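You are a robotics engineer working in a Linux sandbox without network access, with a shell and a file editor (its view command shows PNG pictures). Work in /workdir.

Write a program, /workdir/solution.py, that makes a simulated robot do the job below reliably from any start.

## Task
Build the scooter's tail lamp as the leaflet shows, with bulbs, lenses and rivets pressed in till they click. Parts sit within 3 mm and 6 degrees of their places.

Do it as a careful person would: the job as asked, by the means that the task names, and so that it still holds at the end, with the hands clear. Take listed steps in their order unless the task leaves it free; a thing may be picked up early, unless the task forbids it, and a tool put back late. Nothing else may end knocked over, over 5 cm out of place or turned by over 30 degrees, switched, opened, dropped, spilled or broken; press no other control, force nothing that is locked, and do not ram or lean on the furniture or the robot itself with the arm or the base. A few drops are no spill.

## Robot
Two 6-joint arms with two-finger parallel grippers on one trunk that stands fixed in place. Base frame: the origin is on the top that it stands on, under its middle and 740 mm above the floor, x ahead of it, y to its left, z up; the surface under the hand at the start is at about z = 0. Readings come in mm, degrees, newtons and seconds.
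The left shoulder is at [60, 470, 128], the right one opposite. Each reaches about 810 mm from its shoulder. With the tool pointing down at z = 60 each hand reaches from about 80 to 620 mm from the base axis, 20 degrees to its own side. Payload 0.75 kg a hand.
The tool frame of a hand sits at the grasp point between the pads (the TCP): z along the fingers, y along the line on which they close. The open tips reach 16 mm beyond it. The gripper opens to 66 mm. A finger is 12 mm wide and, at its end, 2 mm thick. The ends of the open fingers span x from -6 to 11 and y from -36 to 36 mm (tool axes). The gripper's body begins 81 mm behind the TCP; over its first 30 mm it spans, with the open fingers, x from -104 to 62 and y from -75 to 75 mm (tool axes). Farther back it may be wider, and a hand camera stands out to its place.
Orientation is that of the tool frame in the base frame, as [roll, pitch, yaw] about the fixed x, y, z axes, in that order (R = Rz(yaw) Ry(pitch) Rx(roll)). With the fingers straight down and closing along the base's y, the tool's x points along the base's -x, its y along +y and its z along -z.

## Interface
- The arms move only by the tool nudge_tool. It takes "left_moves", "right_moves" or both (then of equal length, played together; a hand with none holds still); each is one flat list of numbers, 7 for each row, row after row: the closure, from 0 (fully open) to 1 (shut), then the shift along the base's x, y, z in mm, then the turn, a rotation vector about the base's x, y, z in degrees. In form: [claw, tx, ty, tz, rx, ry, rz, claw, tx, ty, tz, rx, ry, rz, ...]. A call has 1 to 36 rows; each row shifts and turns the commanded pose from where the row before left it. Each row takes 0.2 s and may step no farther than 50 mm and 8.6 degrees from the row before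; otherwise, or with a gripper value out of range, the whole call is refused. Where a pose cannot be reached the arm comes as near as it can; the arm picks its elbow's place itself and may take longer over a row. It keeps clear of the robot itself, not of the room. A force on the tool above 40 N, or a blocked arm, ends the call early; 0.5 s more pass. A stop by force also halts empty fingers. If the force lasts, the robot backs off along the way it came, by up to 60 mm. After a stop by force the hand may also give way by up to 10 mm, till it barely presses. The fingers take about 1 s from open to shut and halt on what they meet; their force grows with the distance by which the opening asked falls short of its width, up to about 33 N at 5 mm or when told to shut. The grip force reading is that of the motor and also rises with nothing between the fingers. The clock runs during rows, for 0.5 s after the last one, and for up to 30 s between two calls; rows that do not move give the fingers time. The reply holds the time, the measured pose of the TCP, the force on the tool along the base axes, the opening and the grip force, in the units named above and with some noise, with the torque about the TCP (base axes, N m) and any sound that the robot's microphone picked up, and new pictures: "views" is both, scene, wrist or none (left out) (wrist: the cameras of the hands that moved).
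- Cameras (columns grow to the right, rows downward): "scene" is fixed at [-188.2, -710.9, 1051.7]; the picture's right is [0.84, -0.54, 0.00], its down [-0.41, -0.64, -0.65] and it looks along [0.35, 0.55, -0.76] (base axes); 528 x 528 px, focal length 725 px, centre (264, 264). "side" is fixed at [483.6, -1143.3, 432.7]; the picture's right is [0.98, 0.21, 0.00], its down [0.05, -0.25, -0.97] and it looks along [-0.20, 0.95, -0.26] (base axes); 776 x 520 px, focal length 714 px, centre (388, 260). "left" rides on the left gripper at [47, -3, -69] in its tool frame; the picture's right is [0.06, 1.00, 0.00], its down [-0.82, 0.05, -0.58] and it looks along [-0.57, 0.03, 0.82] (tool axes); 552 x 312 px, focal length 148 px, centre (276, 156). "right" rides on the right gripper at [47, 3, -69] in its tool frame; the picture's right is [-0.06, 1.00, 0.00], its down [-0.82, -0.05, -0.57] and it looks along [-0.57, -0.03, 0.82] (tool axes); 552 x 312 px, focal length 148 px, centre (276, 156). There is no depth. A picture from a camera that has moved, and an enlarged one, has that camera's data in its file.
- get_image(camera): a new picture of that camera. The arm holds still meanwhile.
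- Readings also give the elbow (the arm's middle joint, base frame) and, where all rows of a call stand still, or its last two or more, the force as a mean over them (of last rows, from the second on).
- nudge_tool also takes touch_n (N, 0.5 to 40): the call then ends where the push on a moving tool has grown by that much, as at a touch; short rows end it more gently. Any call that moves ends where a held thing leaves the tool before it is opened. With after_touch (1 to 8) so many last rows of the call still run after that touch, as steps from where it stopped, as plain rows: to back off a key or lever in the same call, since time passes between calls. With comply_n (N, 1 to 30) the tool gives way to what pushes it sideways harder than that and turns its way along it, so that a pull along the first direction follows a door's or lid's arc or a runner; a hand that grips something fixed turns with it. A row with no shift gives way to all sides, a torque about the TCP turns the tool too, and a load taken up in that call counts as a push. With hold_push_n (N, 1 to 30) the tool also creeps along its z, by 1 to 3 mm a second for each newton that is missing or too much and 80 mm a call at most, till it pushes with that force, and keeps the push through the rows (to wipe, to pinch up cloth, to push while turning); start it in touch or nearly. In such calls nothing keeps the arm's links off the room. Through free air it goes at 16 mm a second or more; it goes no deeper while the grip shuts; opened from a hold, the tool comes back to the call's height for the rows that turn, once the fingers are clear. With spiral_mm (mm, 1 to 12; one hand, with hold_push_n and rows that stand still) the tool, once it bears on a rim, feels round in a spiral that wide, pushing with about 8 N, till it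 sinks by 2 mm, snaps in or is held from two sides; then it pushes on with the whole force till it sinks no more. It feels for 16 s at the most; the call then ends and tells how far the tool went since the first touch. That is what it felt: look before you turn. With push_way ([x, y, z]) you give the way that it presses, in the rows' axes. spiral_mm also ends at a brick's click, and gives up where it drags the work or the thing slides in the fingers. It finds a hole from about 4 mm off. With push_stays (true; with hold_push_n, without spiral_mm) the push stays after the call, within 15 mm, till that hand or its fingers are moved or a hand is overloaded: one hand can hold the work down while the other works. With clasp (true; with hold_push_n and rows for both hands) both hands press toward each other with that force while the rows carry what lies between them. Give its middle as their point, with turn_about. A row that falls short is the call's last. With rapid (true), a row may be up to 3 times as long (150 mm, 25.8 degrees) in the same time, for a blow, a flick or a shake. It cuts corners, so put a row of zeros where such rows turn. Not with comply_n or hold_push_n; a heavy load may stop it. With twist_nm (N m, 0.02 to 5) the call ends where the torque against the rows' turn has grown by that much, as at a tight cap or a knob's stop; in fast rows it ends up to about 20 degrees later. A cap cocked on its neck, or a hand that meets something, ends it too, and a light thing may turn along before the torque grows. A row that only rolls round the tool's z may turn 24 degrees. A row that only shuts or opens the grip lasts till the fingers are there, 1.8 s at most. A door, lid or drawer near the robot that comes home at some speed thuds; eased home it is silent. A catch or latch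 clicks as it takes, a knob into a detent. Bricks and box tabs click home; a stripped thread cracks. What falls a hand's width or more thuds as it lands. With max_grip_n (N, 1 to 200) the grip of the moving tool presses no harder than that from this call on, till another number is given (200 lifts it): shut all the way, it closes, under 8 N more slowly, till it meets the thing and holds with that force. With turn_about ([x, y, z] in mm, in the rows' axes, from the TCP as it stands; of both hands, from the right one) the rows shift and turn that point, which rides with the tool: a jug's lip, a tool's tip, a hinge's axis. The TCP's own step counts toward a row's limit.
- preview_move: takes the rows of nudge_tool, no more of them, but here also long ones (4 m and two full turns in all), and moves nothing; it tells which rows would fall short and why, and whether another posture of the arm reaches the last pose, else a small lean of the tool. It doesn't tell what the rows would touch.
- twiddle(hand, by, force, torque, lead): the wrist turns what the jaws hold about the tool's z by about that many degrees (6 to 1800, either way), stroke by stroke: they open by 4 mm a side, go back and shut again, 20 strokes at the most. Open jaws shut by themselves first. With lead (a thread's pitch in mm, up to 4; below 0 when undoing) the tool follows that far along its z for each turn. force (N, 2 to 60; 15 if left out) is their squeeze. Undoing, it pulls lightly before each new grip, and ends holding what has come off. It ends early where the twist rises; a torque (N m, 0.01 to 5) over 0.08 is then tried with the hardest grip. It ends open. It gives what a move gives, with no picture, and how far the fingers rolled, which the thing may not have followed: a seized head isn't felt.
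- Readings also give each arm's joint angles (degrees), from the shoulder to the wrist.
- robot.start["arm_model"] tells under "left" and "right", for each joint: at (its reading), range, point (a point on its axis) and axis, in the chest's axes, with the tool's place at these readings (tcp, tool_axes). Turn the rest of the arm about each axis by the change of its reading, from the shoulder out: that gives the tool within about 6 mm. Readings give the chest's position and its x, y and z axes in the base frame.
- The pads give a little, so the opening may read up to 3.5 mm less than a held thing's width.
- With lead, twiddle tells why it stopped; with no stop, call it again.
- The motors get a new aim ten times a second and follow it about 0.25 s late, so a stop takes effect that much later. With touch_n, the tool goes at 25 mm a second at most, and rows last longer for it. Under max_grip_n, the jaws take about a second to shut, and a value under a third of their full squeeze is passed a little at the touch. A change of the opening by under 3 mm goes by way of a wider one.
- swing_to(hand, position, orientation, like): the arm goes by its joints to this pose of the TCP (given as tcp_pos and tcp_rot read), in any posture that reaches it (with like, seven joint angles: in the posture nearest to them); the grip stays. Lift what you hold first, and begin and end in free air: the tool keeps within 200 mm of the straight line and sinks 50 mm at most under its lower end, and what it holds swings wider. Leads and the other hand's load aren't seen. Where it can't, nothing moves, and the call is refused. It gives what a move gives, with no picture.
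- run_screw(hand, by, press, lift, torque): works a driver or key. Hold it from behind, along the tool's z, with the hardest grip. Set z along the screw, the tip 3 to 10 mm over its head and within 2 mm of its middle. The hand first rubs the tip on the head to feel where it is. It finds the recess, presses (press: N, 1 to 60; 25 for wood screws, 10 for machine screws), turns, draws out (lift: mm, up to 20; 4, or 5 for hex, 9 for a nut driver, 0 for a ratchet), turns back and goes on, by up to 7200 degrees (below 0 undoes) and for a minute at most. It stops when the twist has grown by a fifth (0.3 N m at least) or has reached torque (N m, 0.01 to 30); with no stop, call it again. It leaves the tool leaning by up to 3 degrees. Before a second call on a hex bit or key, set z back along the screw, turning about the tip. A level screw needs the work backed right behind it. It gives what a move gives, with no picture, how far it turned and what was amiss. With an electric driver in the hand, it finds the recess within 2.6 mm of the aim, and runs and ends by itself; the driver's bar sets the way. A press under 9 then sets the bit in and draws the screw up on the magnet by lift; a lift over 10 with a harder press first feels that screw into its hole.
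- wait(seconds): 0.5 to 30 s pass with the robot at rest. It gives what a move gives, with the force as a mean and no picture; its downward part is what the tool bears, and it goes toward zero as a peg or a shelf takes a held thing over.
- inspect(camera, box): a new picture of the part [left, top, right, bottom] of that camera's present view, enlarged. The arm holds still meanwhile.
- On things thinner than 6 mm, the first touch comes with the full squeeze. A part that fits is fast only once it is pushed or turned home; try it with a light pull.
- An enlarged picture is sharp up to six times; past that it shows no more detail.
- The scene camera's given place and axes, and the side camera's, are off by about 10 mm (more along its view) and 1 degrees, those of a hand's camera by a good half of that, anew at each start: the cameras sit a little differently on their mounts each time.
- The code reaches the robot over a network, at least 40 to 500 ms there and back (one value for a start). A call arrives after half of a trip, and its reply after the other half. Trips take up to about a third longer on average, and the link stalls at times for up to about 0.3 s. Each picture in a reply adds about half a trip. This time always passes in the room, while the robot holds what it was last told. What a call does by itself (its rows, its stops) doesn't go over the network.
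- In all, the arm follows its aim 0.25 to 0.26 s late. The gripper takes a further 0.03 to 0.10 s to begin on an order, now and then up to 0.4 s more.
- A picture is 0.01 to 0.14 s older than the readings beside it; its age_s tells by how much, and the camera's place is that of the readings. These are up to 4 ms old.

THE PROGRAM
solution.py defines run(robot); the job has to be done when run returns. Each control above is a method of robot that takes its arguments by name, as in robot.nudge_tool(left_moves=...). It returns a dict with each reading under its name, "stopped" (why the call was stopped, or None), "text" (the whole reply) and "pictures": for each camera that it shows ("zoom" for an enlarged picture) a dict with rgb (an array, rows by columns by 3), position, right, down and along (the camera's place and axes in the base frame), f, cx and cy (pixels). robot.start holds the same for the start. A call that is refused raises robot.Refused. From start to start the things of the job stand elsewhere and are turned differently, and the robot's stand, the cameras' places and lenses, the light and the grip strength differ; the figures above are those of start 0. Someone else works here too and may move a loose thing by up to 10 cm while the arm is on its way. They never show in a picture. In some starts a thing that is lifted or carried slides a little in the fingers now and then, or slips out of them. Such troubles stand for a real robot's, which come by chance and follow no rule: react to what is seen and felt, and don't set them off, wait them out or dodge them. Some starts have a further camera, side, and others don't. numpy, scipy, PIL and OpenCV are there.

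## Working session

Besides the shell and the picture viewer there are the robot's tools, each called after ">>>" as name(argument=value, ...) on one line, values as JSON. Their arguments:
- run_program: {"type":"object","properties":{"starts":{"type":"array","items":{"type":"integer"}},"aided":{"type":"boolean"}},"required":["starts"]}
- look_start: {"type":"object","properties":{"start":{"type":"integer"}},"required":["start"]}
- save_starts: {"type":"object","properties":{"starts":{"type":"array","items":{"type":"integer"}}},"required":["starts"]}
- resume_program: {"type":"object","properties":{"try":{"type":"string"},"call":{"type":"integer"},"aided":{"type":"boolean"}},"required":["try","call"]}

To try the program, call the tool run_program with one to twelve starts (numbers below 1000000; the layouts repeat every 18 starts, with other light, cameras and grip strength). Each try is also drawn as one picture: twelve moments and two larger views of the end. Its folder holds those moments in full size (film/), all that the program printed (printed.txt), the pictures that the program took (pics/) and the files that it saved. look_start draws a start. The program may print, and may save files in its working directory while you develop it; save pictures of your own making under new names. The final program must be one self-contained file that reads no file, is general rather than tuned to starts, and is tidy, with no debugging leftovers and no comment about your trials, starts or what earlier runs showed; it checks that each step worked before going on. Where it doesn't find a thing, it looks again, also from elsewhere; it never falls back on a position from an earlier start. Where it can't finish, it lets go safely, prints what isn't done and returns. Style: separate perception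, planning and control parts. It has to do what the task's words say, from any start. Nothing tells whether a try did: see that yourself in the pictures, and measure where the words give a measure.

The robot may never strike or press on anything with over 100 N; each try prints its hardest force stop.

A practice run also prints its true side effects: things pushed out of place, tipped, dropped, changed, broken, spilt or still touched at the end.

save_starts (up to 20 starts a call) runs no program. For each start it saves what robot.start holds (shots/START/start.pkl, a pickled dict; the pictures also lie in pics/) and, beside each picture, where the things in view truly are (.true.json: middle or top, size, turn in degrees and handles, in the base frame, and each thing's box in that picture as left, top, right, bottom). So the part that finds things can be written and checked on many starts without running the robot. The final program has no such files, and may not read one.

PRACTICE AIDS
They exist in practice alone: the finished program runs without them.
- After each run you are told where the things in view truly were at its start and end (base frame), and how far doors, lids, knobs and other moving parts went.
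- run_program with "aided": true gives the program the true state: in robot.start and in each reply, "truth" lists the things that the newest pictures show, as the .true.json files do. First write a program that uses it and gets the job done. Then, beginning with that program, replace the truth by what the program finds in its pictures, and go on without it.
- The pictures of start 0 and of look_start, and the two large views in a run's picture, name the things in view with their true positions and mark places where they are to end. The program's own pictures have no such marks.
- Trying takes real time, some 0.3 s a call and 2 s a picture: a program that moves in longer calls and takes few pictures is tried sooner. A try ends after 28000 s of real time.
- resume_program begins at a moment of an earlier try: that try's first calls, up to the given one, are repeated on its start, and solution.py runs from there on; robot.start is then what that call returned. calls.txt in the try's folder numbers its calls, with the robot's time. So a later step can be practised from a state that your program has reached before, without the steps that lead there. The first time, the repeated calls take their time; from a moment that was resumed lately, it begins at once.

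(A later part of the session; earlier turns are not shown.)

```bash
cd /workdir && ls . src dev runs && wc -l src/* && cat build py && cat src/a_head.py src/b_shapes.py
```

```text
.:
build
dev
mk.py
mont.py
pics
py
runs
shots
solution.py
src
start0
tr.py
v

dev:
cam.py
det.py
dry.py
e1.py
e2.py
e3.py
e4.py
e4b.py
e5.py
e6.py
e7.py
ed.py
ef.py
fake.py
fric.py
hfit.py
kfit.py
kin.py
lg.py
plot.py
pre.py
rec.py
res.py
sfit.py
sfit2.py
show.py
trace.py
x0.py

runs:
002_start1
003_start1
004_start1
004_start14
004_start3
005_start1
006_start1
007_start1
008_start0
009_start0
010_start0
011_start0
012_start3
012_start8
013_start19
013_start22
013_start27
013_start28
013_start29
013_start30
013_start32
013_start33

src:
a_head.py
b_shapes.py
c_control.py
d_vision.py
e_find.py
f_plan.py
g_job.py
  167 src/a_head.py
  323 src/b_shapes.py
  139 src/c_control.py
  281 src/d_vision.py
  251 src/e_find.py
  207 src/f_plan.py
  378 src/g_job.py
 1746 total
#!/bin/bash
cd /workdir
if [ "$1" = final ]; then cat src/[a-g]_*.py > solution.py; else cat src/[a-g]_*.py dev/rec.py dev/trace.py "$@" > solution.py; fi
#!/bin/bash
cd /workdir; OMP_NUM_THREADS=1 OPENBLAS_NUM_THREADS=1 PYTHONPATH=$PYTHONPATH:/workdir/dev exec python3 "$@"
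"""Builds the scooter's tail lamp as the leaflet shows.

Order of work: reflectors, clear bulbs, orange bulbs, lenses, surround, rivets.

The file has five parts: geometry, control, perception, planning and the job.
Lengths are in mm, angles in degrees, forces in newtons. A pose is a 4 x 4 matrix
in the base frame unless its name says otherwise.
"""
import copy
import itertools
import re
from dataclasses import dataclass, field

import cv2
import numpy as np
from scipy.optimize import least_squares
from scipy.spatial.transform import Rotation

# =============================================================================
# Geometry
# =============================================================================

UP = np.array([0.0, 0.0, 1.0])


def rot(vector):
    """Rotation matrix of a rotation vector."""
    return cv2.Rodrigues(np.radians(np.asarray(vector, float)))[0]


def rotvec(matrix):
    return Rotation.from_matrix(matrix[:3, :3]).as_rotvec(degrees=True)


def pose(position=(0, 0, 0), rotation=None):
    out = np.eye(4)
    out[:3, 3] = position
    if rotation is not None:
        out[:3, :3] = rotation
    return out


def flat_pose(x, y, z=0.0, yaw=0.0):
    return pose((x, y, z), rot((0, 0, yaw)))


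def inverse(frame):
    back = frame[:3, :3].T
    return pose(-back @ frame[:3, 3], back)


def carry(frame, points):
    """Points given in a frame, expressed in that frame's parent."""
    return np.asarray(points, float) @ frame[:3, :3].T + frame[:3, 3]


def shifted(frame, shift):
    return pose(frame[:3, 3] + shift, frame[:3, :3])


def nudged(frame, step):
    """A frame after a shift and a turn (six numbers) along its own axes."""
    return frame @ pose(step[:3], rot(step[3:]))


def difference(frame, other):
    """The six numbers that nudge one frame onto the other."""
    step = inverse(frame) @ other
    return np.r_[step[:3, 3], rotvec(step)]


def yaw_of(frame):
    return np.degrees(np.arctan2(frame[1, 0], frame[0, 0]))


def tilt_of(frame):
    return np.degrees(np.arccos(np.clip(frame[2, 2], -1, 1)))


def wrap(angle, period=360.0):
    return (angle + period / 2) % period - period / 2


def norm(vectors):
    return np.linalg.norm(vectors, axis=-1)


def unit(vectors):
    return vectors / np.maximum(norm(vectors), 1e-9)[..., None]


def hand_rotation(yaw, lean=0.0, roll=0.0):
    """Fingers down. At yaw 0 they close along y; a positive lean lowers the camera's side."""
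    return rot((0, 0, yaw)) @ rot((0, -lean, 0)) @ rot((roll, 0, 0)) @ np.diag([-1.0, 1.0, -1.0])


class Linkage:
    """One arm's kinematics: waist, shoulder, elbow, forearm roll, wrist pitch, tool roll."""

    LOW = np.array([-170.0, -85.0, 14.0, -120.0, 12.0, -168.0])
    HIGH = np.array([170.0, 76.0, 158.0, 120.0, 122.0, 168.0])

    def __init__(self, model, chest):
        points = np.array(model["point"]) + chest
        self.shoulder = points[1]
        self.upper = norm(points[3] - points[1])
        self.fore = norm(points[5] - points[3])
        self.hand = norm(np.array(model["tcp"]) + chest - points[5])

    def chain(self, q):
        """The tool's pose, and each joint's axis and a point on it."""
        waist = rot((0, 0, q[0]))
        elbow = self.shoulder + waist @ rot((0, q[1], 0))[:, 2] * self.upper
        fore = waist @ rot((0, q[1] + q[2] - 90, 0)) @ rot((q[3], 0, 0))
        wrist = elbow + fore[:, 0] * self.fore
        tool = fore @ rot((0, q[4] + 90, 0)) @ rot((0, 0, q[5]))
        axes = np.array([UP, waist[:, 1], waist[:, 1], fore[:, 0], fore[:, 1], tool[:, 2]])
        points = np.array([self.shoulder, self.shoulder, elbow, wrist, wrist, wrist])
        return pose(wrist + tool[:, 2] * self.hand, tool), axes, points

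    def forward(self, q):
        return self.chain(q)[0]

    def solve(self, tool):
        """Joint angles for a tool pose; out of reach, the elbow comes out straight."""
        reach = tool[:3, 3] - tool[:3, 2] * self.hand - self.shoulder
        cosine = (reach @ reach - self.upper ** 2 - self.fore ** 2) / (2 * self.upper * self.fore)
        elbow = np.arccos(np.clip(cosine, -1, 1))
        shoulder = (np.arctan2(np.hypot(reach[0], reach[1]), reach[2])
                    - np.arctan2(self.fore * np.sin(elbow), self.upper + self.fore * np.cos(elbow)))
        q = np.degrees([np.arctan2(reach[1], reach[0]), shoulder, elbow])
        m = (rot((0, 0, q[0])) @ rot((0, q[1] + q[2] - 90, 0))).T @ tool[:3, :3]
        wrist = [np.arctan2(m[1, 2], -m[2, 2]), np.arccos(np.clip(m[0, 2], -1, 1)),
                 np.arctan2(m[0, 1], -m[0, 0])]
        return np.r_[q, np.degrees(wrist)]

    def margin(self, tool):
        """Degrees left to the nearest joint limit; below zero the pose is out of reach."""
        q = self.solve(tool)
        return min((q - self.LOW).min(), (self.HIGH - q).min())

    def torques(self, q, force, point):
        """Joint torques (N m) that a force at a point of the hand exerts."""
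        _, axes, points = self.chain(q)
        return (axes * np.cross(point - points, force)).sum(1) / 1000

    def weight_torques(self, q):
        tool, axes, points = self.chain(q)
        links = (((points[1] + points[2]) / 2, 7.8, 2), ((points[2] + points[3]) / 2, 7.4, 3),
                 (points[3] + 80 * tool[:3, 2], 7.8, 6))
        total = np.zeros(6)
        for centre, weight, joints in links:
            lever = centre - points[:joints]
            total[:joints] += weight * (axes[:joints, 1] * lever[:, 0] - axes[:joints, 0] * lever[:, 1])
        return total / 1000

    def line(self, start, end, step, turn):
        """Joint angles along a straight line, turning the way round that the wrist allows."""
        q0, q1 = self.solve(start), self.solve(end)
        sweep = [self.forward(q0 + (q1 - q0) * s) for s in np.linspace(0, 1, 5)]
        angle = sum(norm(difference(a, b)[3:]) for a, b in zip(sweep, sweep[1:]))
        shift = end[:3, 3] - start[:3, 3]
        count = int(np.ceil(max(norm(shift) / step, angle / turn, 1e-6)))
        return [self.solve(pose(start[:3, 3] + shift * s, self.forward(q0 + (q1 - q0) * s)[:3, :3]))
                for s in np.arange(1, count + 1) / count]


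BRIGHT = np.array([1.0, 1.0, 1.0]) / 3      # how log colour changes from outside an edge to inside
DARK = -BRIGHT
ORANGE = np.array([0.3, 0.0, -0.3])
RED = np.array([0.3, -0.15, -0.15])
ANY = np.zeros(3)


@dataclass
class Edges:
    """Points on a thing's visible edges."""
    points: np.ndarray
    along: np.ndarray
    outward: np.ndarray
    contrast: np.ndarray

    def __getitem__(self, keep):
        return Edges(self.points[keep], self.along[keep], self.outward[keep], self.contrast[keep])

    def __len__(self):
        return len(self.points)

    @staticmethod
    def joined(pieces):
        return Edges(*(np.vstack([getattr(piece, name) for piece in pieces])
                       for name in ("points", "along", "outward", "contrast")))


def loop(radius, z, half=(0.0, 0.0), at=(0.0, 0.0), contrast=ANY, spacing=3.0):
    """A level rounded rectangle: a rectangle of that half size, grown by the radius."""
    points, outward = [], []
    if radius:
        count = 4 * max(3, round(np.pi * radius / 2 / spacing))
        turn = (np.arange(count) + 0.5) * 2 * np.pi / count
        outward.append(np.c_[np.cos(turn), np.sin(turn)])
        points.append(np.sign(outward[0]) * half + radius * outward[0])
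    for axis in (0, 1):
        count = int(np.ceil(2 * half[axis] / spacing))
        run = np.outer(((np.arange(count) + 0.5) / max(count, 1) * 2 - 1) * half[axis], np.eye(2)[axis])
        for side in (1, -1):
            outward.append(np.tile(side * np.eye(2)[1 - axis], (count, 1)))
            points.append(run + outward[-1] * (half[1 - axis] + radius))
    points, outward = np.vstack(points) + at, np.vstack(outward)
    outward = np.c_[outward, np.zeros(len(points))]
    return Edges(np.c_[points, np.full(len(points), z)], np.cross(UP, outward), outward,
                 np.tile(contrast, (len(points), 1)))


class Solid:
    """A convex body: a level rectangle, grown by a radius that changes with height."""

    def __init__(self, profile, half=(0.0, 0.0), at=(0.0, 0.0), contrast=ANY):
        self.half, self.at, self.contrast = np.array(half, float), np.array(at, float), contrast
        profile = np.array(profile, float)
        turn = np.radians(np.add.outer([0, 90, 180, 270], np.linspace(0.01, 89.99, 10)).ravel())
        ways = np.c_[np.cos(turn), np.sin(turn)]
        self.cloud = np.vstack([np.c_[np.sign(ways) * half + radius * ways + at, np.full(len(ways), z)]
                                for radius, z in profile])
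        self.centre = (self.cloud.min(0) + self.cloud.max(0)) / 2
        self.radius = norm(self.cloud - self.centre).max()
        walls = unit(np.diff(profile, axis=0))[:, ::-1] * (1, -1)
        self.walls = np.vstack([walls, (0, -1), (0, 1)])
        self.levels = np.r_[(walls * profile[1:]).sum(1), -profile[0, 1], profile[-1, 1]]

    def distance(self, points):
        """A lower bound of the distance to the body; below zero inside it."""
        beyond = abs(points[..., :2] - self.at) - self.half
        radius = norm(np.maximum(beyond, 0)) + np.minimum(beyond.max(-1), 0)
        return (np.stack([radius, points[..., 2]], -1) @ self.walls.T - self.levels).max(-1)

    def covers(self, eye, points):
        """Which points the body hides from the eye."""
        rays = points[:, None] + unit(eye - points)[:, None] * np.geomspace(0.5, 60, 20)[:, None]
        return self.distance(rays).min(1) < 0.1

    def outline(self, eye, count=56):
        sight = unit(self.centre - eye)
        across = unit(np.cross(sight, np.eye(3)[abs(sight).argmin()]))
        rays = self.cloud - eye
        flat = rays @ np.array([across, np.cross(sight, across)]).T / (rays @ sight)[:, None]
        hull = cv2.convexHull((1000 * flat).astype(np.float32), returnPoints=False).ravel()
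        hull = np.r_[hull, hull[0]]
        run = np.r_[0, np.cumsum(norm(np.diff(flat[hull], axis=0)))]
        place = np.interp((np.arange(count) + 0.5) / count * run[-1], run, np.arange(len(hull)))
        first, second = self.cloud[hull[place.astype(int)]], self.cloud[hull[place.astype(int) + 1]]
        points = first + (second - first) * (place % 1)[:, None]
        outward = unit(np.cross(second - first, points - eye))
        outward *= np.sign(((points - self.centre) * outward).sum(1))[:, None]
        return Edges(points, np.cross(outward, unit(points - eye)), outward, np.tile(self.contrast, (count, 1)))


def prism(radius, bottom, top, half=(0.0, 0.0), at=(0.0, 0.0), contrast=ANY):
    return Solid([(radius, bottom), (radius, top)], half, at, contrast)


def seen_through(mouth, eye, edges):
    """Those edges inside a hollow that the eye sees through the hollow's top."""
    top = mouth.cloud[:, 2].max()
    rays = eye - edges.points
    exits = edges.points + rays * ((top - edges.points[:, 2]) / np.maximum(rays[:, 2], 1e-3))[:, None]
    exits[:, 2] = mouth.centre[2]
    return edges[mouth.distance(exits) < -0.3]


class Shape:
    """A part's form. It stands on z = 0, and x is its long way."""
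    INSETS = (2.0, 4.0, 6.0)

    def __init__(self, *solids):
        self.solids = solids
        self.cloud = np.vstack([solid.cloud for solid in solids])
        self.size = np.ptp(self.cloud, axis=0)
        self.centre = self.cloud[:, 2].max() / 2 * UP
        length, width, _ = np.ptp(solids[0].cloud, axis=0)
        sole = [(x, y, 0) for x in np.arange(width - length, length - width, 24) / 2 for y in (-width / 2, 0, width / 2)]
        self.bulk = np.vstack([self.cloud[::3], *sole])     # points for checking its room
        self.plain = self      # what can be seen of it from afar

    def edges(self, eye):
        pieces = []
        for solid in self.solids:
            outline = solid.outline(eye, int(np.clip(1.2 * norm(np.ptp(solid.cloud, axis=0)), 28, 110)))
            for other in self.solids:
                if other is not solid:
                    outline = outline[~other.covers(eye, outline.points)]
            pieces.append(outline)
        return Edges.joined(pieces + self.inner_edges(eye))

    def inner_edges(self, eye):
        return []

    def skin(self, eye):
        """Points inside the outline, where the part shows its colour."""
        outline = self.solids[0].outline(eye, 60 // len(self.INSETS))
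        return np.vstack([outline.points - inset * outline.outward for inset in self.INSETS])


class Reflector(Shape):
    def __init__(self, radius, half, holes, hole, floor=2.5, height=19.8, wall=1.1):
        super().__init__(Solid([(radius - 0.6, 0), (radius, 0.8), (radius, height)], half))
        self.mouth = prism(radius - wall, 0, height, half)
        self.rim = loop(radius - wall, height, half, contrast=DARK)
        self.holes = Edges.joined([loop(hole, floor, at=(x, 0)) for x in holes])

    def inner_edges(self, eye):
        if eye[2] < 0:
            return [self.holes]
        return [self.rim, seen_through(self.mouth, eye, self.holes)] if eye[2] > self.size[2] else []


class Bulb(Shape):
    """A glass on a flat blade. The glass's floor and the blade's top show through the glass."""

    def __init__(self, profile, blade, contrast, floor_contrast):
        radius, z = profile[0]
        super().__init__(Solid(profile, contrast=contrast), prism(0.05, 0, z, blade))
        self.plain = Shape(self.solids[0])
        self.floor = loop(radius, z, contrast=floor_contrast, spacing=1.5)
        self.blade_top = loop(0, z + 0.3, blade, contrast=-floor_contrast, spacing=0.9)

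    def inner_edges(self, eye):
        return [self.floor, self.blade_top] if unit(eye - self.centre)[2] > 0.3 else []


class Rivet(Shape):
    def __init__(self, head, neck, shoulder, top, crown, stem, tip):
        super().__init__(Solid([(head, neck), (head, shoulder), (crown, top)]),
                         Solid([(tip, 0), (stem, 2), (stem, neck)]))
        self.crown = loop(crown, top, contrast=BRIGHT, spacing=1.5)

    def inner_edges(self, eye):
        return [self.crown] if eye[2] > self.size[2] else []


class Surround(Shape):
    INSETS = (2.2,)

    def __init__(self, radius, height, tab, opening, corner, length, hole):
        ends = (-1, 1)
        super().__init__(prism(radius, 0, height, (76, 0), contrast=DARK),
                         *(prism(4.5, 0, tab, (10.5, 8.5), (115 * end, 0), DARK) for end in ends))
        windows = [(corner, height, (length - corner, opening - corner), (0, 0))]
        windows += [(opening, height, (0, 0), (76 * end, 0)) for end in ends]
        windows += [(hole, tab, (0, 0), (117 * end, 0)) for end in ends]
        self.windows = [(prism(r, 0, z, half, at), loop(r, z, half, at, BRIGHT, 5), loop(r, 0, half, at, BRIGHT, 5))
                        for r, z, half, at in windows]

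    def inner_edges(self, eye):
        pieces = []
        for mouth, top, bottom in self.windows:
            pieces += [top[((eye - top.points) * top.outward).sum(1) > 0], seen_through(mouth, eye, bottom)]
        return pieces


class Housing:
    """The lamp's housing in its jig. Its x runs lengthwise; z = 0 is the bench."""
    DECK, RIM, SOCKET_TOP, JIG = 33.7, 42.2, 45.2, 26.6
    STOP_AT, INDICATOR_AT, RIVET_AT = 20.0, 76.0, 117.0

    def __init__(self):
        pieces = [loop(13.2, self.RIM, (29.85, 5.85), contrast=DARK, spacing=5)]
        flanks = loop(0, self.DECK, (72, 27.95), spacing=5)
        pieces.append(flanks[flanks.outward[:, 0] == 0])
        for end in (1, -1):
            stop, indicator, rivet = ((end * u, 0) for u in (self.STOP_AT, self.INDICATOR_AT, self.RIVET_AT))
            tab = loop(4.5, self.DECK, (8.4, 8.4), rivet)
            pieces += [loop(11.0, self.SOCKET_TOP - 1.1, at=stop, contrast=BRIGHT),
                       loop(8.5, self.SOCKET_TOP - 1.1, at=indicator, contrast=BRIGHT, spacing=2.3),
                       loop(0, self.SOCKET_TOP - 1.4, (7.8, 2.5), stop, DARK),
                       loop(0, self.SOCKET_TOP - 1.4, (5.0, 2.2), indicator, DARK),
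                       loop(19.05, self.RIM, at=indicator, contrast=DARK, spacing=5),
                       loop(4.1, self.DECK - 0.6, at=rivet, contrast=DARK, spacing=1.6),
                       tab[tab.outward[:, 0] * end > -0.1]]
            for side in (1, -1):
                block = loop(0, self.JIG, (12.4, 4), (end * 62.5, side * 33.9), BRIGHT, 4)
                pieces.append(block[block.outward[:, 1] * side > -0.5])
        self.lines = Edges.joined(pieces)
        self.solids = [prism(28, 0, self.DECK, (76, 0)), prism(4.5, 0, self.DECK, (125.5, 8.4)),
                       prism(21, 0, self.RIM, (76, 0)), prism(3, 0, 24, (14, 10), (4, 42)),
                       prism(1, 0, 13, (11, 8), (34, 53))]
        self.solids += [prism(1, 0, self.JIG, (12, 40), (62.5 * end, 0)) for end in (1, -1)]
        self.grey = np.array([(u, v, self.DECK) for u in (-125, -108, -50, 50, 108, 125) for v in (-8, 8)])
        self.corners = np.array([(u, v, self.DECK) for u in (-131, 131) for v in (-16, 16)]
                                + [(u, v, self.JIG) for u in (-76, 76) for v in (-39, 39)], float)

    def edges(self, eye):
        return self.lines


HOUSING = Housing()


def lens(radius, shoulder, crown, half, contrast):
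    turn = np.linspace(0, np.pi / 2, 7)
    dome = np.c_[crown + (radius - crown) * np.cos(turn), shoulder + (48 - shoulder) * np.sin(turn)]
    return Shape(Solid([(radius, 0), *dome], half, contrast=contrast))


@dataclass(eq=False)
class Kind:
    name: str
    shape: Shape
    colour: tuple         # ranges of log red/green, log green/blue and log brightness, against the housing's grey
    period: float         # it looks the same after this turn; 0 if it is round
    tips_at: float        # how high on it the fingertips go
    seat: float           # the height of its foot when it is home
    mouth: float          # the height of its foot when it begins to go in
    places: tuple         # where along the housing parts of this kind go
    clicks: bool = True

    @property
    def width(self):
        return self.shape.size[1]

    @property
    def oblong(self):
        return self.shape.size[0] > 1.2 * self.width

    def resting(self, tip):
        """Its pose on the bench when tipped over by that angle."""
        turn = rot((tip, 0, 0))
        return pose(-turn @ self.shape.centre * (1, 1, 0) - (self.shape.cloud @ turn[2]).min() * UP, turn)


MIDDLE, ENDS = (0.0,), (Housing.INDICATOR_AT, -Housing.INDICATOR_AT)
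CHROME = ((-0.08, 0.1), (-0.08, 0.11), (-1.1, 0.7))
LONG_REFLECTOR = Kind("long reflector", Reflector(12, (30, 6), (-20, 20), hole=12.0), CHROME,
                      period=180, tips_at=11.0, seat=34.3, mouth=Housing.SOCKET_TOP, places=MIDDLE, clicks=False)
ROUND_REFLECTOR = Kind("round reflector", Reflector(18, (0, 0), (0,), hole=9.25), CHROME,
                       period=0, tips_at=11.0, seat=34.3, mouth=Housing.SOCKET_TOP, places=ENDS, clicks=False)
CLEAR_BULB = Kind("clear bulb",
                  Bulb([(8.17, 10), (10, 14.7), (10, 31.4), (7.5, 38), (5.9, 39.65), (2, 40.95)],
                       (7.6, 2.37), ANY, BRIGHT),
                  ((-0.05, 0.06), (-0.05, 0.065), (-0.6, 0.4)),
                  period=180, tips_at=20.0, seat=35.8, mouth=Housing.SOCKET_TOP,
                  places=(Housing.STOP_AT, -Housing.STOP_AT))
ORANGE_BULB = Kind("orange bulb",
                   Bulb([(6.14, 9.1), (7.5, 13.8), (7.5, 29.1), (5.74, 33.8), (4.85, 35), (1.5, 36)],
                        (4.93, 2.05), ORANGE, np.array([0.5, 0, 0])),
                   ((0.3, 0.75), (0.5, 2.2), (-1.4, 0.0)),
                   period=180, tips_at=20.0, seat=35.8, mouth=Housing.SOCKET_TOP, places=ENDS)
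RED_LENS = Kind("red lens", lens(16.2, 35.5, 4.0, (30.7, 6.6), RED), ((0.45, 2.2), (-0.1, 0.24), (-2.0, -0.7)),
                period=180, tips_at=17.0, seat=33.9, mouth=Housing.RIM, places=MIDDLE)
ORANGE_LENS = Kind("orange lens", lens(23.0, 33.8, 15.0, (0, 0), ORANGE), ((0.35, 0.95), (0.45, 2.4), (-1.7, -0.2)),
                   period=0, tips_at=17.0, seat=33.9, mouth=Housing.RIM, places=ENDS)
SURROUND = Kind("surround", Surround(28.3, 13.0, 4.0, 24.1, 18.3, 48.3, 4.8), ((-0.1, 0.1), (-0.1, 0.12), (-3.0, -0.7)),
                period=180, tips_at=2.5, seat=34.2, mouth=71.0, places=MIDDLE, clicks=False)
RIVET = Kind("rivet", Rivet(8, 13.9, 22.5, 24, 6.46, 3.83, 2.5), ((-0.06, 0.1), (0.035, 0.22), (-0.45, 0.8)),
             period=0, tips_at=15.5, seat=25.5, mouth=Housing.DECK, places=(Housing.RIVET_AT, -Housing.RIVET_AT))
ORDER = (LONG_REFLECTOR, ROUND_REFLECTOR, CLEAR_BULB, ORANGE_BULB, ORANGE_LENS, RED_LENS, SURROUND, RIVET)


class Hand:
    """The gripper's form, in tool axes."""
    PAD = np.array([2.5, 0.0, 9.0])
    # A finger's cross sections: z, then from and to in x, then from and to in y beyond the opening.
    SECTIONS = np.array([(-62, -28, 25, 4, 26), (-52, -32, 31, 4, 26), (-35, -24, 20, 3, 23.5),
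                         (-20, -17.4, 16.1, 2, 18), (0, -8.5, 11, 0.8, 9.5), (16, -2.5, 7.5, 0, 2)])
    # Rail, camera, motor and wrist: the lowest and the highest corner of each.
    BLOCKS = (((-35, -75, -111), (32, 75, -81)), ((30, -24, -100), (64, 24, -64)),
              ((-110, -24, -140), (-35, 24, -86)), ((-45, -40, -240), (32, 40, -111)))

    def __init__(self):
        heights = np.r_[np.arange(16, -20, -3), np.arange(-20, -82, -8)]
        sections = np.array([np.interp(heights, self.SECTIONS[:, 0], column) for column in self.SECTIONS.T]).T
        self.finger = np.array([(x, y, z) for z, x0, x1, y0, y1 in sections
                                for x in np.linspace(x0, x1, 5) for y in (y0, y1)])
        faces = []
        for low, high in self.BLOCKS:
            ticks = [np.linspace(a, b, int((b - a) / 14) + 2) for a, b in zip(low, high)]
            grid = np.stack(np.meshgrid(*ticks), -1).reshape(-1, 3)
            faces.append(grid[((grid == low) | (grid == high)).any(1)])
        self.body = np.vstack(faces)

    def fingers(self, opening):
        return [(self.finger + (0, opening / 2, 0)) * (1, side, 1) for side in (1, -1)]

    def points(self, opening):
        return np.vstack([*self.fingers(opening), self.body])


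HAND = Hand()
```

```bash
cd /workdir && cat src/c_control.py src/d_vision.py
```

```text
# =============================================================================
# Control
# =============================================================================

class Stopped(Exception):
    """A move ended early or could not be made."""


class Arm:
    """Moves one arm in true coordinates, making up for its joints' sag, friction and offsets."""

    STIFFNESS = np.radians([43.0, 265.0, 227.0, 78.0, 37.0, 10.4])   # N m a degree
    SAG = np.array([0.0, 0.09, 0.0, 0.0, 0.1, 0.0])
    SAG_PER_NM = np.array([0.0, 0.162, 0.15, 0.7, 0.4, 0.0])
    BAND = np.array([0.31, 0.14, 0.52, 0.19, 0.15, 0.37])            # friction's dead band
    BAND_PER_NM = np.array([0.0, 0.089, 0.0, 0.0, 0.0, 0.0])
    LAG_ROWS = np.array([0.28, 0.0, 0.03, 0.06, 0.45, 0.2])          # behind the quickest joint
    OPENING = 66.0

    def __init__(self, robot, side):
        self.robot, self.side = robot, side
        self.sign = 1 if side == "left" else -1
        self.links = Linkage(robot.start["arm_model"][side], np.round(robot.start["chest position"]))
        self.offsets = np.zeros(6)      # true joint angles less their readings
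        self.claw = 0.0
        self.sounds = []
        self._read(robot.start)
        self._guess_command()

    def reading_in(self, reply):
        turn = Rotation.from_euler("xyz", reply[self.side + "_tcp_rot"], degrees=True)
        return pose(reply[self.side + "_tcp_pos"], turn.as_matrix())

    def _read(self, reply):
        self.motors = self.links.solve(self.reading_in(reply))
        self.width = reply[self.side + "_width"]
        self.force = np.array(reply.get(self.side + "_mean force", reply[self.side + "_ft_force"]))

    @property
    def tool(self):
        """Where the tool truly is."""
        return self.links.forward(self.motors + self.offsets)

    @property
    def clicked(self):
        """Whether the latest sound was that of a part going home, not of one coming loose."""
        return bool(self.sounds) and self.sounds[-1] != "pop"

    def _give(self, motors):
        """How far the joints sag, and how wide their dead bands are."""
        load = self.links.weight_torques(motors)
        return self.SAG + self.SAG_PER_NM * load, self.BAND + self.BAND_PER_NM * abs(load)

    def _guess_command(self):
        self.command = self.links.forward(self.motors - self._give(self.motors)[0])
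        self.command_known = False

    def renew_command(self):
        """In free air, give an absolute aim, so that the commanded pose is known exactly."""
        position = np.round(self.command[:3, 3], 1)
        angles = np.round(Rotation.from_matrix(self.command[:3, :3]).as_euler("xyz", degrees=True), 1)
        try:
            reply = self.robot.swing_to(hand=self.side, position=position.tolist(), orientation=angles.tolist())
        except self.robot.Refused:
            return
        self._read(reply)
        self.command = pose(position, Rotation.from_euler("xyz", angles, degrees=True).as_matrix())
        self.command_known = not reply["stopped"]

    def _play(self, commands, **options):
        """Send commanded joint angles as rows."""
        rows, aims, aim = [], [], self.command
        for q in commands:
            goal = self.links.forward(q)
            shift, turn = goal[:3, 3] - aim[:3, 3], rotvec(goal[:3, :3] @ aim[:3, :3].T)
            count = int(max(norm(shift) / 49, norm(turn) / 8.5)) + 1
            shift, turn = np.round(shift / count, 1), np.degrees(np.round(np.radians(turn / count), 4))
            for _ in range(count):
                aim = pose(aim[:3, 3] + shift, rot(turn) @ aim[:3, :3])
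                rows.append([self.claw, *shift, *turn])
                aims.append(aim)
        for first in range(0, len(rows), 36):
            batch = np.array(rows[first:first + 36])
            reply = self.robot.nudge_tool(**{self.side + "_moves": batch.ravel().tolist()}, **options)
            self._read(reply)
            self.command = aims[first + len(batch) - 1]
            self.sounds += re.findall("snap|click|pop", str(reply.get("heard")))
            if reply["stopped"]:
                self._guess_command()
                raise Stopped(reply["stopped"])
        return reply

    def follow(self, path, rest=1, **options):
        """Run through true joint angles. The last row centres the dead bands, so nothing creeps."""
        path = np.vstack([self.motors, np.array(path) - self.offsets])
        path = np.vstack([path] + [path[-1]] * (rest + 1))
        commands, way = [], np.zeros(6)
        for before, here, after in zip(path, path[1:], path[2:]):
            sag, band = self._give(here)
            way = np.clip(way + (here - before) / 0.04, -1, 1)
            commands.append(here - sag + band * way + self.LAG_ROWS * (after - before) / 2)
        return self._play(commands + [path[-1] - sag], **options)

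    def move(self, *goals, step=40.0, turn=7.5, **options):
        """Go through tool poses along straight lines, easing into the last one."""
        path, here = [self.motors + self.offsets], self.tool
        for goal in goals:
            path += self.links.line(here, goal, step, turn)
            here = goal
        last = path[-1] - path[-2]
        if abs(last).max() > 1.0:
            path[-1:] = [path[-1] - last * share for share in (0.4, 0.1, 0.0)]
        return self.follow(path[1:], **options)

    def settle(self, goal, point):
        """Correct till a point that rides with the tool is near where the goal has it. Tells whether it is."""
        for gain in (0.0, 0.5, 0.8, None):
            miss = carry(goal, point) - carry(self.tool, point)
            if norm(miss * (1, 1, 0.7)) < 1.3 or gain is None or miss[2] < -5:
                return norm(miss) < 3
            self.move(shifted(goal, gain * miss), step=1.0)

    def ask_opening(self, opening):
        """The fingers go to this opening during the next move; 0 shuts them."""
        self.claw = float(np.clip((self.OPENING - opening) / 66.7, 0, 1)) if opening else 1.0

    def set_opening(self, opening):
        self.ask_opening(opening)
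        self._play([self.links.solve(self.command)] * 3)

    def press(self, goal, point, *forces):
        """Aim at a pose, and on top of that push a point that rides with the tool down, force by force."""
        q = self.links.solve(goal)
        sag, band = self._give(q - self.offsets)
        torques = [self.links.torques(q, -force * UP, carry(goal, point)) for force in forces]
        return self._play([q - self.offsets - sag + torque / self.STIFFNESS + band * np.tanh(torque / 0.5)
                           for torque in torques])


# =============================================================================
# Perception
# =============================================================================

class View:
    """A picture with its camera's true pose."""

    def __init__(self, picture, camera, grey=0.0):
        self.rgb = picture["rgb"]
        self.smooth = cv2.GaussianBlur(self.rgb.astype(np.float32), (0, 0), 0.6)
        self.logs = np.log(self.smooth + 20) - np.float32(grey)
        self.f = picture["f"]
        self.centre = np.array([picture["cx"], picture["cy"]]) - 0.5
        self.camera = camera
        self.clear = np.zeros(self.rgb.shape[:2], np.uint8)
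        self.clear[2:-2, 2:-2] = 1

    @property
    def eye(self):
        return self.camera[:3, 3]

    def project(self, points):
        local = (points - self.eye) @ self.camera[:3, :3]
        return local[..., :2] / np.maximum(local[..., 2:], 1.0) * self.f + self.centre

    def pixels_per_mm(self, point):
        return self.f / max((point - self.eye) @ self.camera[:3, 2], 1.0)

    def hide(self, points, margin=2):
        """Leave out what lies behind a convex body."""
        hull = cv2.convexHull(np.clip(self.project(points), -2e4, 2e4).round().astype(np.int32))
        cv2.fillConvexPoly(self.clear, hull, 0)
        cv2.polylines(self.clear, [hull], True, 0, 2 * margin + 1)

    def without(self, bodies):
        view = copy.copy(self)
        view.clear = self.clear.copy()
        for frame, solid in bodies:
            points = carry(frame, solid.cloud)
            points = points[(points - self.eye) @ self.camera[:3, 2] > 5]
            if len(points):
                view.hide(points)
        return view

    def shows(self, pixels):
        height, width = self.clear.shape
        return self.clear[np.clip(pixels[..., 1].round(), 0, height - 1).astype(int),
                          np.clip(pixels[..., 0].round(), 0, width - 1).astype(int)] > 0

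    def plan(self, low, high, z, image=None):
        """The picture laid on a level plane, one pixel a millimetre, and where it is valid."""
        x, y = np.meshgrid(np.arange(low[0], high[0]), np.arange(low[1], high[1]), indexing="ij")
        pixels = self.project(np.dstack([x, y, np.full(x.shape, z)]))
        return sample(self.logs if image is None else image, pixels), self.shows(pixels)

    def trace(self, edges, frame):
        """Where edges lie in the picture, and their outward directions there."""
        pixels = self.project(carry(frame, edges.points))
        along = self.project(carry(frame, edges.points + 0.05 * edges.along)) - pixels
        outward = self.project(carry(frame, edges.points + 0.05 * edges.outward)) - pixels
        normals = unit(along[:, ::-1] * (1, -1))
        return pixels, normals * np.where((normals * outward).sum(1) < 0, -1, 1)[:, None]

    def nearest_edges(self, pixels, normals, contrast, reach):
        """How far along each normal the picture has a fitting edge, and whether it has one."""
        steps = np.arange(-np.ceil(reach) - 1, np.ceil(reach) + 1.1, 0.5)
        lines = pixels[:, None] + normals[:, None] * steps[:, None]
        sideways = (normals[:, ::-1] * (1, -1))[:, None]
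        profile = sum(sample(self.smooth, lines + k * sideways) for k in (-1.2, 0, 1.2)) / 3
        drop = (profile[:, :-2] - profile[:, 2:]) / (profile.mean(1, keepdims=True) + 20)
        strength, steps = edge_strength(drop, contrast[:, None]), steps[2:-2]
        before, here, after = strength[:, :-2], strength[:, 1:-1], strength[:, 2:]
        peaks = np.where((here >= before) & (here >= after) & (here > 0.025), here, 0)
        best = (np.sqrt(peaks) * np.exp(-0.5 * (steps / reach) ** 2)).argmax(1)
        a, b, c = (values[np.arange(len(best)), best] for values in (before, here, after))
        found = peaks.max(1) > 0
        offsets = np.where(found, steps[best] + 0.25 * (a - c) / np.minimum(a - 2 * b + c, -1e-6), 0)
        return offsets, found & self.shows(pixels + normals * offsets[:, None])


def sample(image, pixels):
    pixels = pixels.astype(np.float32)
    return cv2.remap(image, pixels[..., 0], pixels[..., 1], cv2.INTER_LINEAR, borderMode=cv2.BORDER_REPLICATE)


def edge_strength(drop, contrast):
    """How well a fall in log colour across an edge agrees with the expected contrast."""
    grey = drop @ BRIGHT
    any_kind = np.sqrt(np.maximum(9 * ((drop * drop) @ BRIGHT) - 8 * grey * grey, 0))
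    return np.where(contrast.any(-1), np.einsum("...k,...k->...", drop, contrast), any_kind)


@dataclass
class Fit:
    frame: np.ndarray
    support: float            # the share of the edges in view that the pictures bear out
    shown: float              # the share of the edges that is in view
    information: np.ndarray   # inverse covariance of a nudge of the frame


def fit_edges(shape, views, guess, spread, reach, start=None):
    """Lay a shape's edges on the pictures'. The spread (six numbers, or six nudges) says how sure the guess is."""
    frame = guess if start is None else start
    spread = np.diag(spread) if np.ndim(spread) == 1 else spread
    prior = np.linalg.inv(spread.T @ spread)
    for share in (1.0, 1.0, 0.6, 0.35, 0.2, 0.0, 0.0):
        slopes, gaps, weights, scales, total = [], [], [], [], 0
        for view in views:
            edges = shape.edges(carry(inverse(frame), view.eye))
            pixels, normals = view.trace(edges, frame)
            keep = view.shows(pixels)
            total += len(edges)
            if not keep.any():
                continue
            edges, pixels, normals = edges[keep], pixels[keep], normals[keep]
            zoom = view.pixels_per_mm(frame[:3, 3])
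            window = max(2.0, 0.5 * zoom, share * reach * zoom)
            offsets, found = view.nearest_edges(pixels, normals, edges.contrast, window)
            moved = [view.project(carry(nudged(frame, step), edges.points)) for step in np.eye(6) * 1e-3]
            slopes.append(((np.array(moved) - pixels) * normals).sum(2).T * 1e3)
            gaps.append(offsets)
            weights.append(found)
            scales.append(np.full(len(edges), window / 2))
        if not slopes:
            return Fit(frame, 0.0, 0.0, prior)
        slopes, gaps, found, scales = (np.concatenate(v) for v in (slopes, gaps, weights, scales))
        pull, step = difference(frame, guess), np.zeros(6)
        for widen in (3, 2, 1, 1, 1):
            misfit = (gaps - slopes @ step) / scales
            weight = found / (1 + (misfit / widen) ** 2) ** 2 / scales ** 2
            information = slopes.T @ (slopes * weight[:, None]) + prior
            step = np.linalg.solve(information, slopes.T @ (weight * gaps) + prior @ pull)
        frame = nudged(frame, step)
    return Fit(frame, np.mean(found & (abs(misfit) < 1)), len(gaps) / total, information)


def peaks_of(image, apart, most):
    """The highest local maxima, as rows and columns."""
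    spots = np.argwhere((image == cv2.dilate(image, np.ones((2 * apart + 1,) * 2, np.uint8))) & (image > 0))
    return spots[np.argsort(-image[spots[:, 0], spots[:, 1]])[:most]]


def find_housing(view, expected=None):
    """Fit the housing where it is expected, or else to four bright sockets in a row."""
    if expected is not None:
        fit = fit_edges(HOUSING, [view], expected, (10, 10, 20, 6, 6, 6), 4.0)
        if fit.support > 0.93:
            return fit
    low = view.eye[:2] - 320
    plan, valid = view.plan(low, low + 640, Housing.SOCKET_TOP)
    bright = cv2.morphologyEx(plan.mean(2), cv2.MORPH_CLOSE, np.ones((7, 7), np.uint8))
    ring = cv2.circle(np.zeros((33, 33), np.uint8), (16, 16), 16, 1)
    around = cv2.dilate(cv2.GaussianBlur(plan.mean(2), (0, 0), 2), ring)
    spots = (cv2.GaussianBlur(bright, (0, 0), 3.5) - around) * valid
    peaks = peaks_of(cv2.GaussianBlur(np.maximum(spots, 0), (0, 0), 2), 10, 40)
    inner = (1 - Housing.STOP_AT / Housing.INDICATOR_AT) / 2
    rows = []
    for a in peaks:
        for b in peaks:
            scale = norm(b - a) / (2 * Housing.INDICATOR_AT)
            if tuple(b[::-1]) > tuple(a[::-1]) and 0.85 < scale < 1.15:
                weakest = min(spots[tuple(np.round(a + (b - a) * s).astype(int))] for s in (0, inner, 1 - inner, 1))
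                rows.append((weakest, scale, low + (a + b) / 2, b - a))
    best = Fit(pose(), 0.0, 0.0, np.eye(6))
    for _, scale, middle, way in sorted(rows, key=lambda row: -row[0])[:3]:
        top = view.eye + (np.r_[middle, Housing.SOCKET_TOP] - view.eye) / scale
        guess = flat_pose(*(top - Housing.SOCKET_TOP * UP), np.degrees(np.arctan2(way[1], way[0])))
        for reach in (4.0, 3.0):
            fit = fit_edges(HOUSING, [view], guess, (10, 10, 20, 6, 6, 6), reach)
            guess = fit.frame
        best = max(best, fit, key=lambda f: f.support)
        if best.support > 0.7:
            break
    return best


class HandCamera:
    """Takes pictures with a hand's camera and says where it truly was."""

    def __init__(self, robot, arm):
        self.robot, self.arm = robot, arm
        self.whole = robot.start["pictures"][arm.side]
        self.pairs = []
        self.greys = []     # the housing's colour, as this camera shows it
        self.note_given_place(robot.start)
        self.mount = self.given_mount

    @staticmethod
    def given_pose(picture):
        u, _, v = np.linalg.svd(np.array([picture["right"], picture["down"], picture["along"]]).T)
        return pose(picture["position"], u @ v)

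    def note_given_place(self, reply):
        """Learn how the place that comes with a picture follows from the tool's reading."""
        self.pairs.append((self.arm.reading_in(reply), self.given_pose(reply["pictures"][self.arm.side])))
        terms = np.vstack([np.c_[tool[:3, :3], np.eye(3)] for tool, _ in self.pairs] + [0.1 * np.eye(6)[3:]])
        gaps = np.concatenate([(camera - tool)[:3, 3] for tool, camera in self.pairs] + [np.zeros(3)])
        solution = np.linalg.lstsq(terms, gaps, rcond=None)[0]
        turns = Rotation.from_matrix([(inverse(tool) @ camera)[:3, :3] for tool, camera in self.pairs])
        self.given_mount, self.given_shift = pose(solution[:3], turns.mean().as_matrix()), solution[3:]

    def motors_at(self, picture):
        camera = shifted(self.given_pose(picture), -self.given_shift)
        return self.arm.links.solve(camera @ inverse(self.given_mount))

    def view_of(self, picture):
        tool = self.arm.links.forward(self.motors_at(picture) + self.arm.offsets)
        view = View(picture, tool @ self.mount, np.median(self.greys, 0) if self.greys else 0.0)
        view.tool, view.picture = tool, picture
        for finger in HAND.fingers(self.arm.width):
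            view.hide(carry(tool, finger[finger[:, 2] > -55]))
        return view

    def look(self, points, margin=10.0):
        """An enlarged picture of these points."""
        whole = View(self.whole, self.arm.tool @ self.mount)
        size = np.array(whole.clear.shape[::-1], float)
        pixels = np.clip(whole.project(points), 0, size)
        low, high = pixels.min(0), pixels.max(0)
        extent = high - low + 2 * margin * whole.pixels_per_mm(points.mean(0))
        box = size * np.clip((extent / size).max(), 1 / 6, 0.9)
        corner = np.clip((low + high - box) / 2, 0, size - box)
        return self.look_at_box(np.r_[corner, np.minimum(corner + box, size)])

    def look_wide(self, zoom):
        """The middle of the field that the fingers leave free."""
        height, width = self.whole["rgb"].shape[:2]
        return self.look_at_box((width / 2 * (1 - 1 / zoom), 0, width / 2 * (1 + 1 / zoom), height / zoom))

    def look_at_box(self, box):
        reply = self.robot.inspect(camera=self.arm.side, box=[float(v) for v in box])
        return self.view_of(reply["pictures"]["zoom"])

    def watching(self, target, distance, rotation, ahead=9.0):
        """The tool pose in which the camera sees a target so many degrees ahead of the fingers' direction."""
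        sight = rot((0, -ahead, 0))[:, 2]
        return pose(target - rotation @ (sight * distance + self.mount[:3, 3]), rotation)


class Calibration:
    """Finds the joints' offsets, the cameras' mounts and the housing's pose from pictures of the housing."""

    SPREAD = np.r_[1.0, 0.6, 0.6, 2.5, 2.0, 1.5, 6.0, 6.0, 6.0, 0.5, 0.5, 0.5]
    PLAY = np.diag(np.square([0.15, 0.15, 0.2, 0.06, 0.06, 0.06]))

    def __init__(self, cameras):
        self.cameras = cameras
        self.sightings = []
        self.values = None
        self.housing = None

    def add(self, camera, view, fit):
        weight = np.linalg.cholesky(np.linalg.inv(np.linalg.inv(fit.information) + self.PLAY)).T
        self.sightings.append((camera, view.picture, inverse(view.camera) @ fit.frame, weight))
        deck = view.project(carry(fit.frame, HOUSING.grey))
        if view.shows(deck).any():
            camera.greys.append(np.median(np.log(sample(view.smooth, deck[None])[0][view.shows(deck)] + 20), 0))
        if self.values is None:
            self.values = np.r_[np.zeros(12 * len(self.cameras)), fit.frame[:2, 3], 0.0, yaw_of(fit.frame)]
        motors = [camera.motors_at(picture) for camera, picture, _, _ in self.sightings]
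        self.values = least_squares(self._misfit, self.values, args=(motors,), loss="soft_l1", f_scale=2.5,
                                    x_scale="jac", max_nfev=25, ftol=1e-4).x
        self._apply(self.values)

    def count(self, camera):
        return sum(sighting[0] is camera for sighting in self.sightings)

    def _apply(self, values):
        for camera, own in zip(self.cameras, values[:-4].reshape(-1, 12)):
            camera.arm.offsets, camera.mount = own[:6], nudged(camera.given_mount, own[6:])
        self.housing = flat_pose(*values[-4:])

    def _misfit(self, values, motors):
        self._apply(values)
        terms = [(values[:-4].reshape(-1, 12) / self.SPREAD).ravel(), values[-2:-1] / 1.0]
        for (camera, _, seen, weight), q in zip(self.sightings, motors):
            tool = camera.arm.links.forward(q + camera.arm.offsets)
            terms.append(weight @ difference(tool @ camera.mount @ seen, self.housing))
        return np.concatenate(terms)
```

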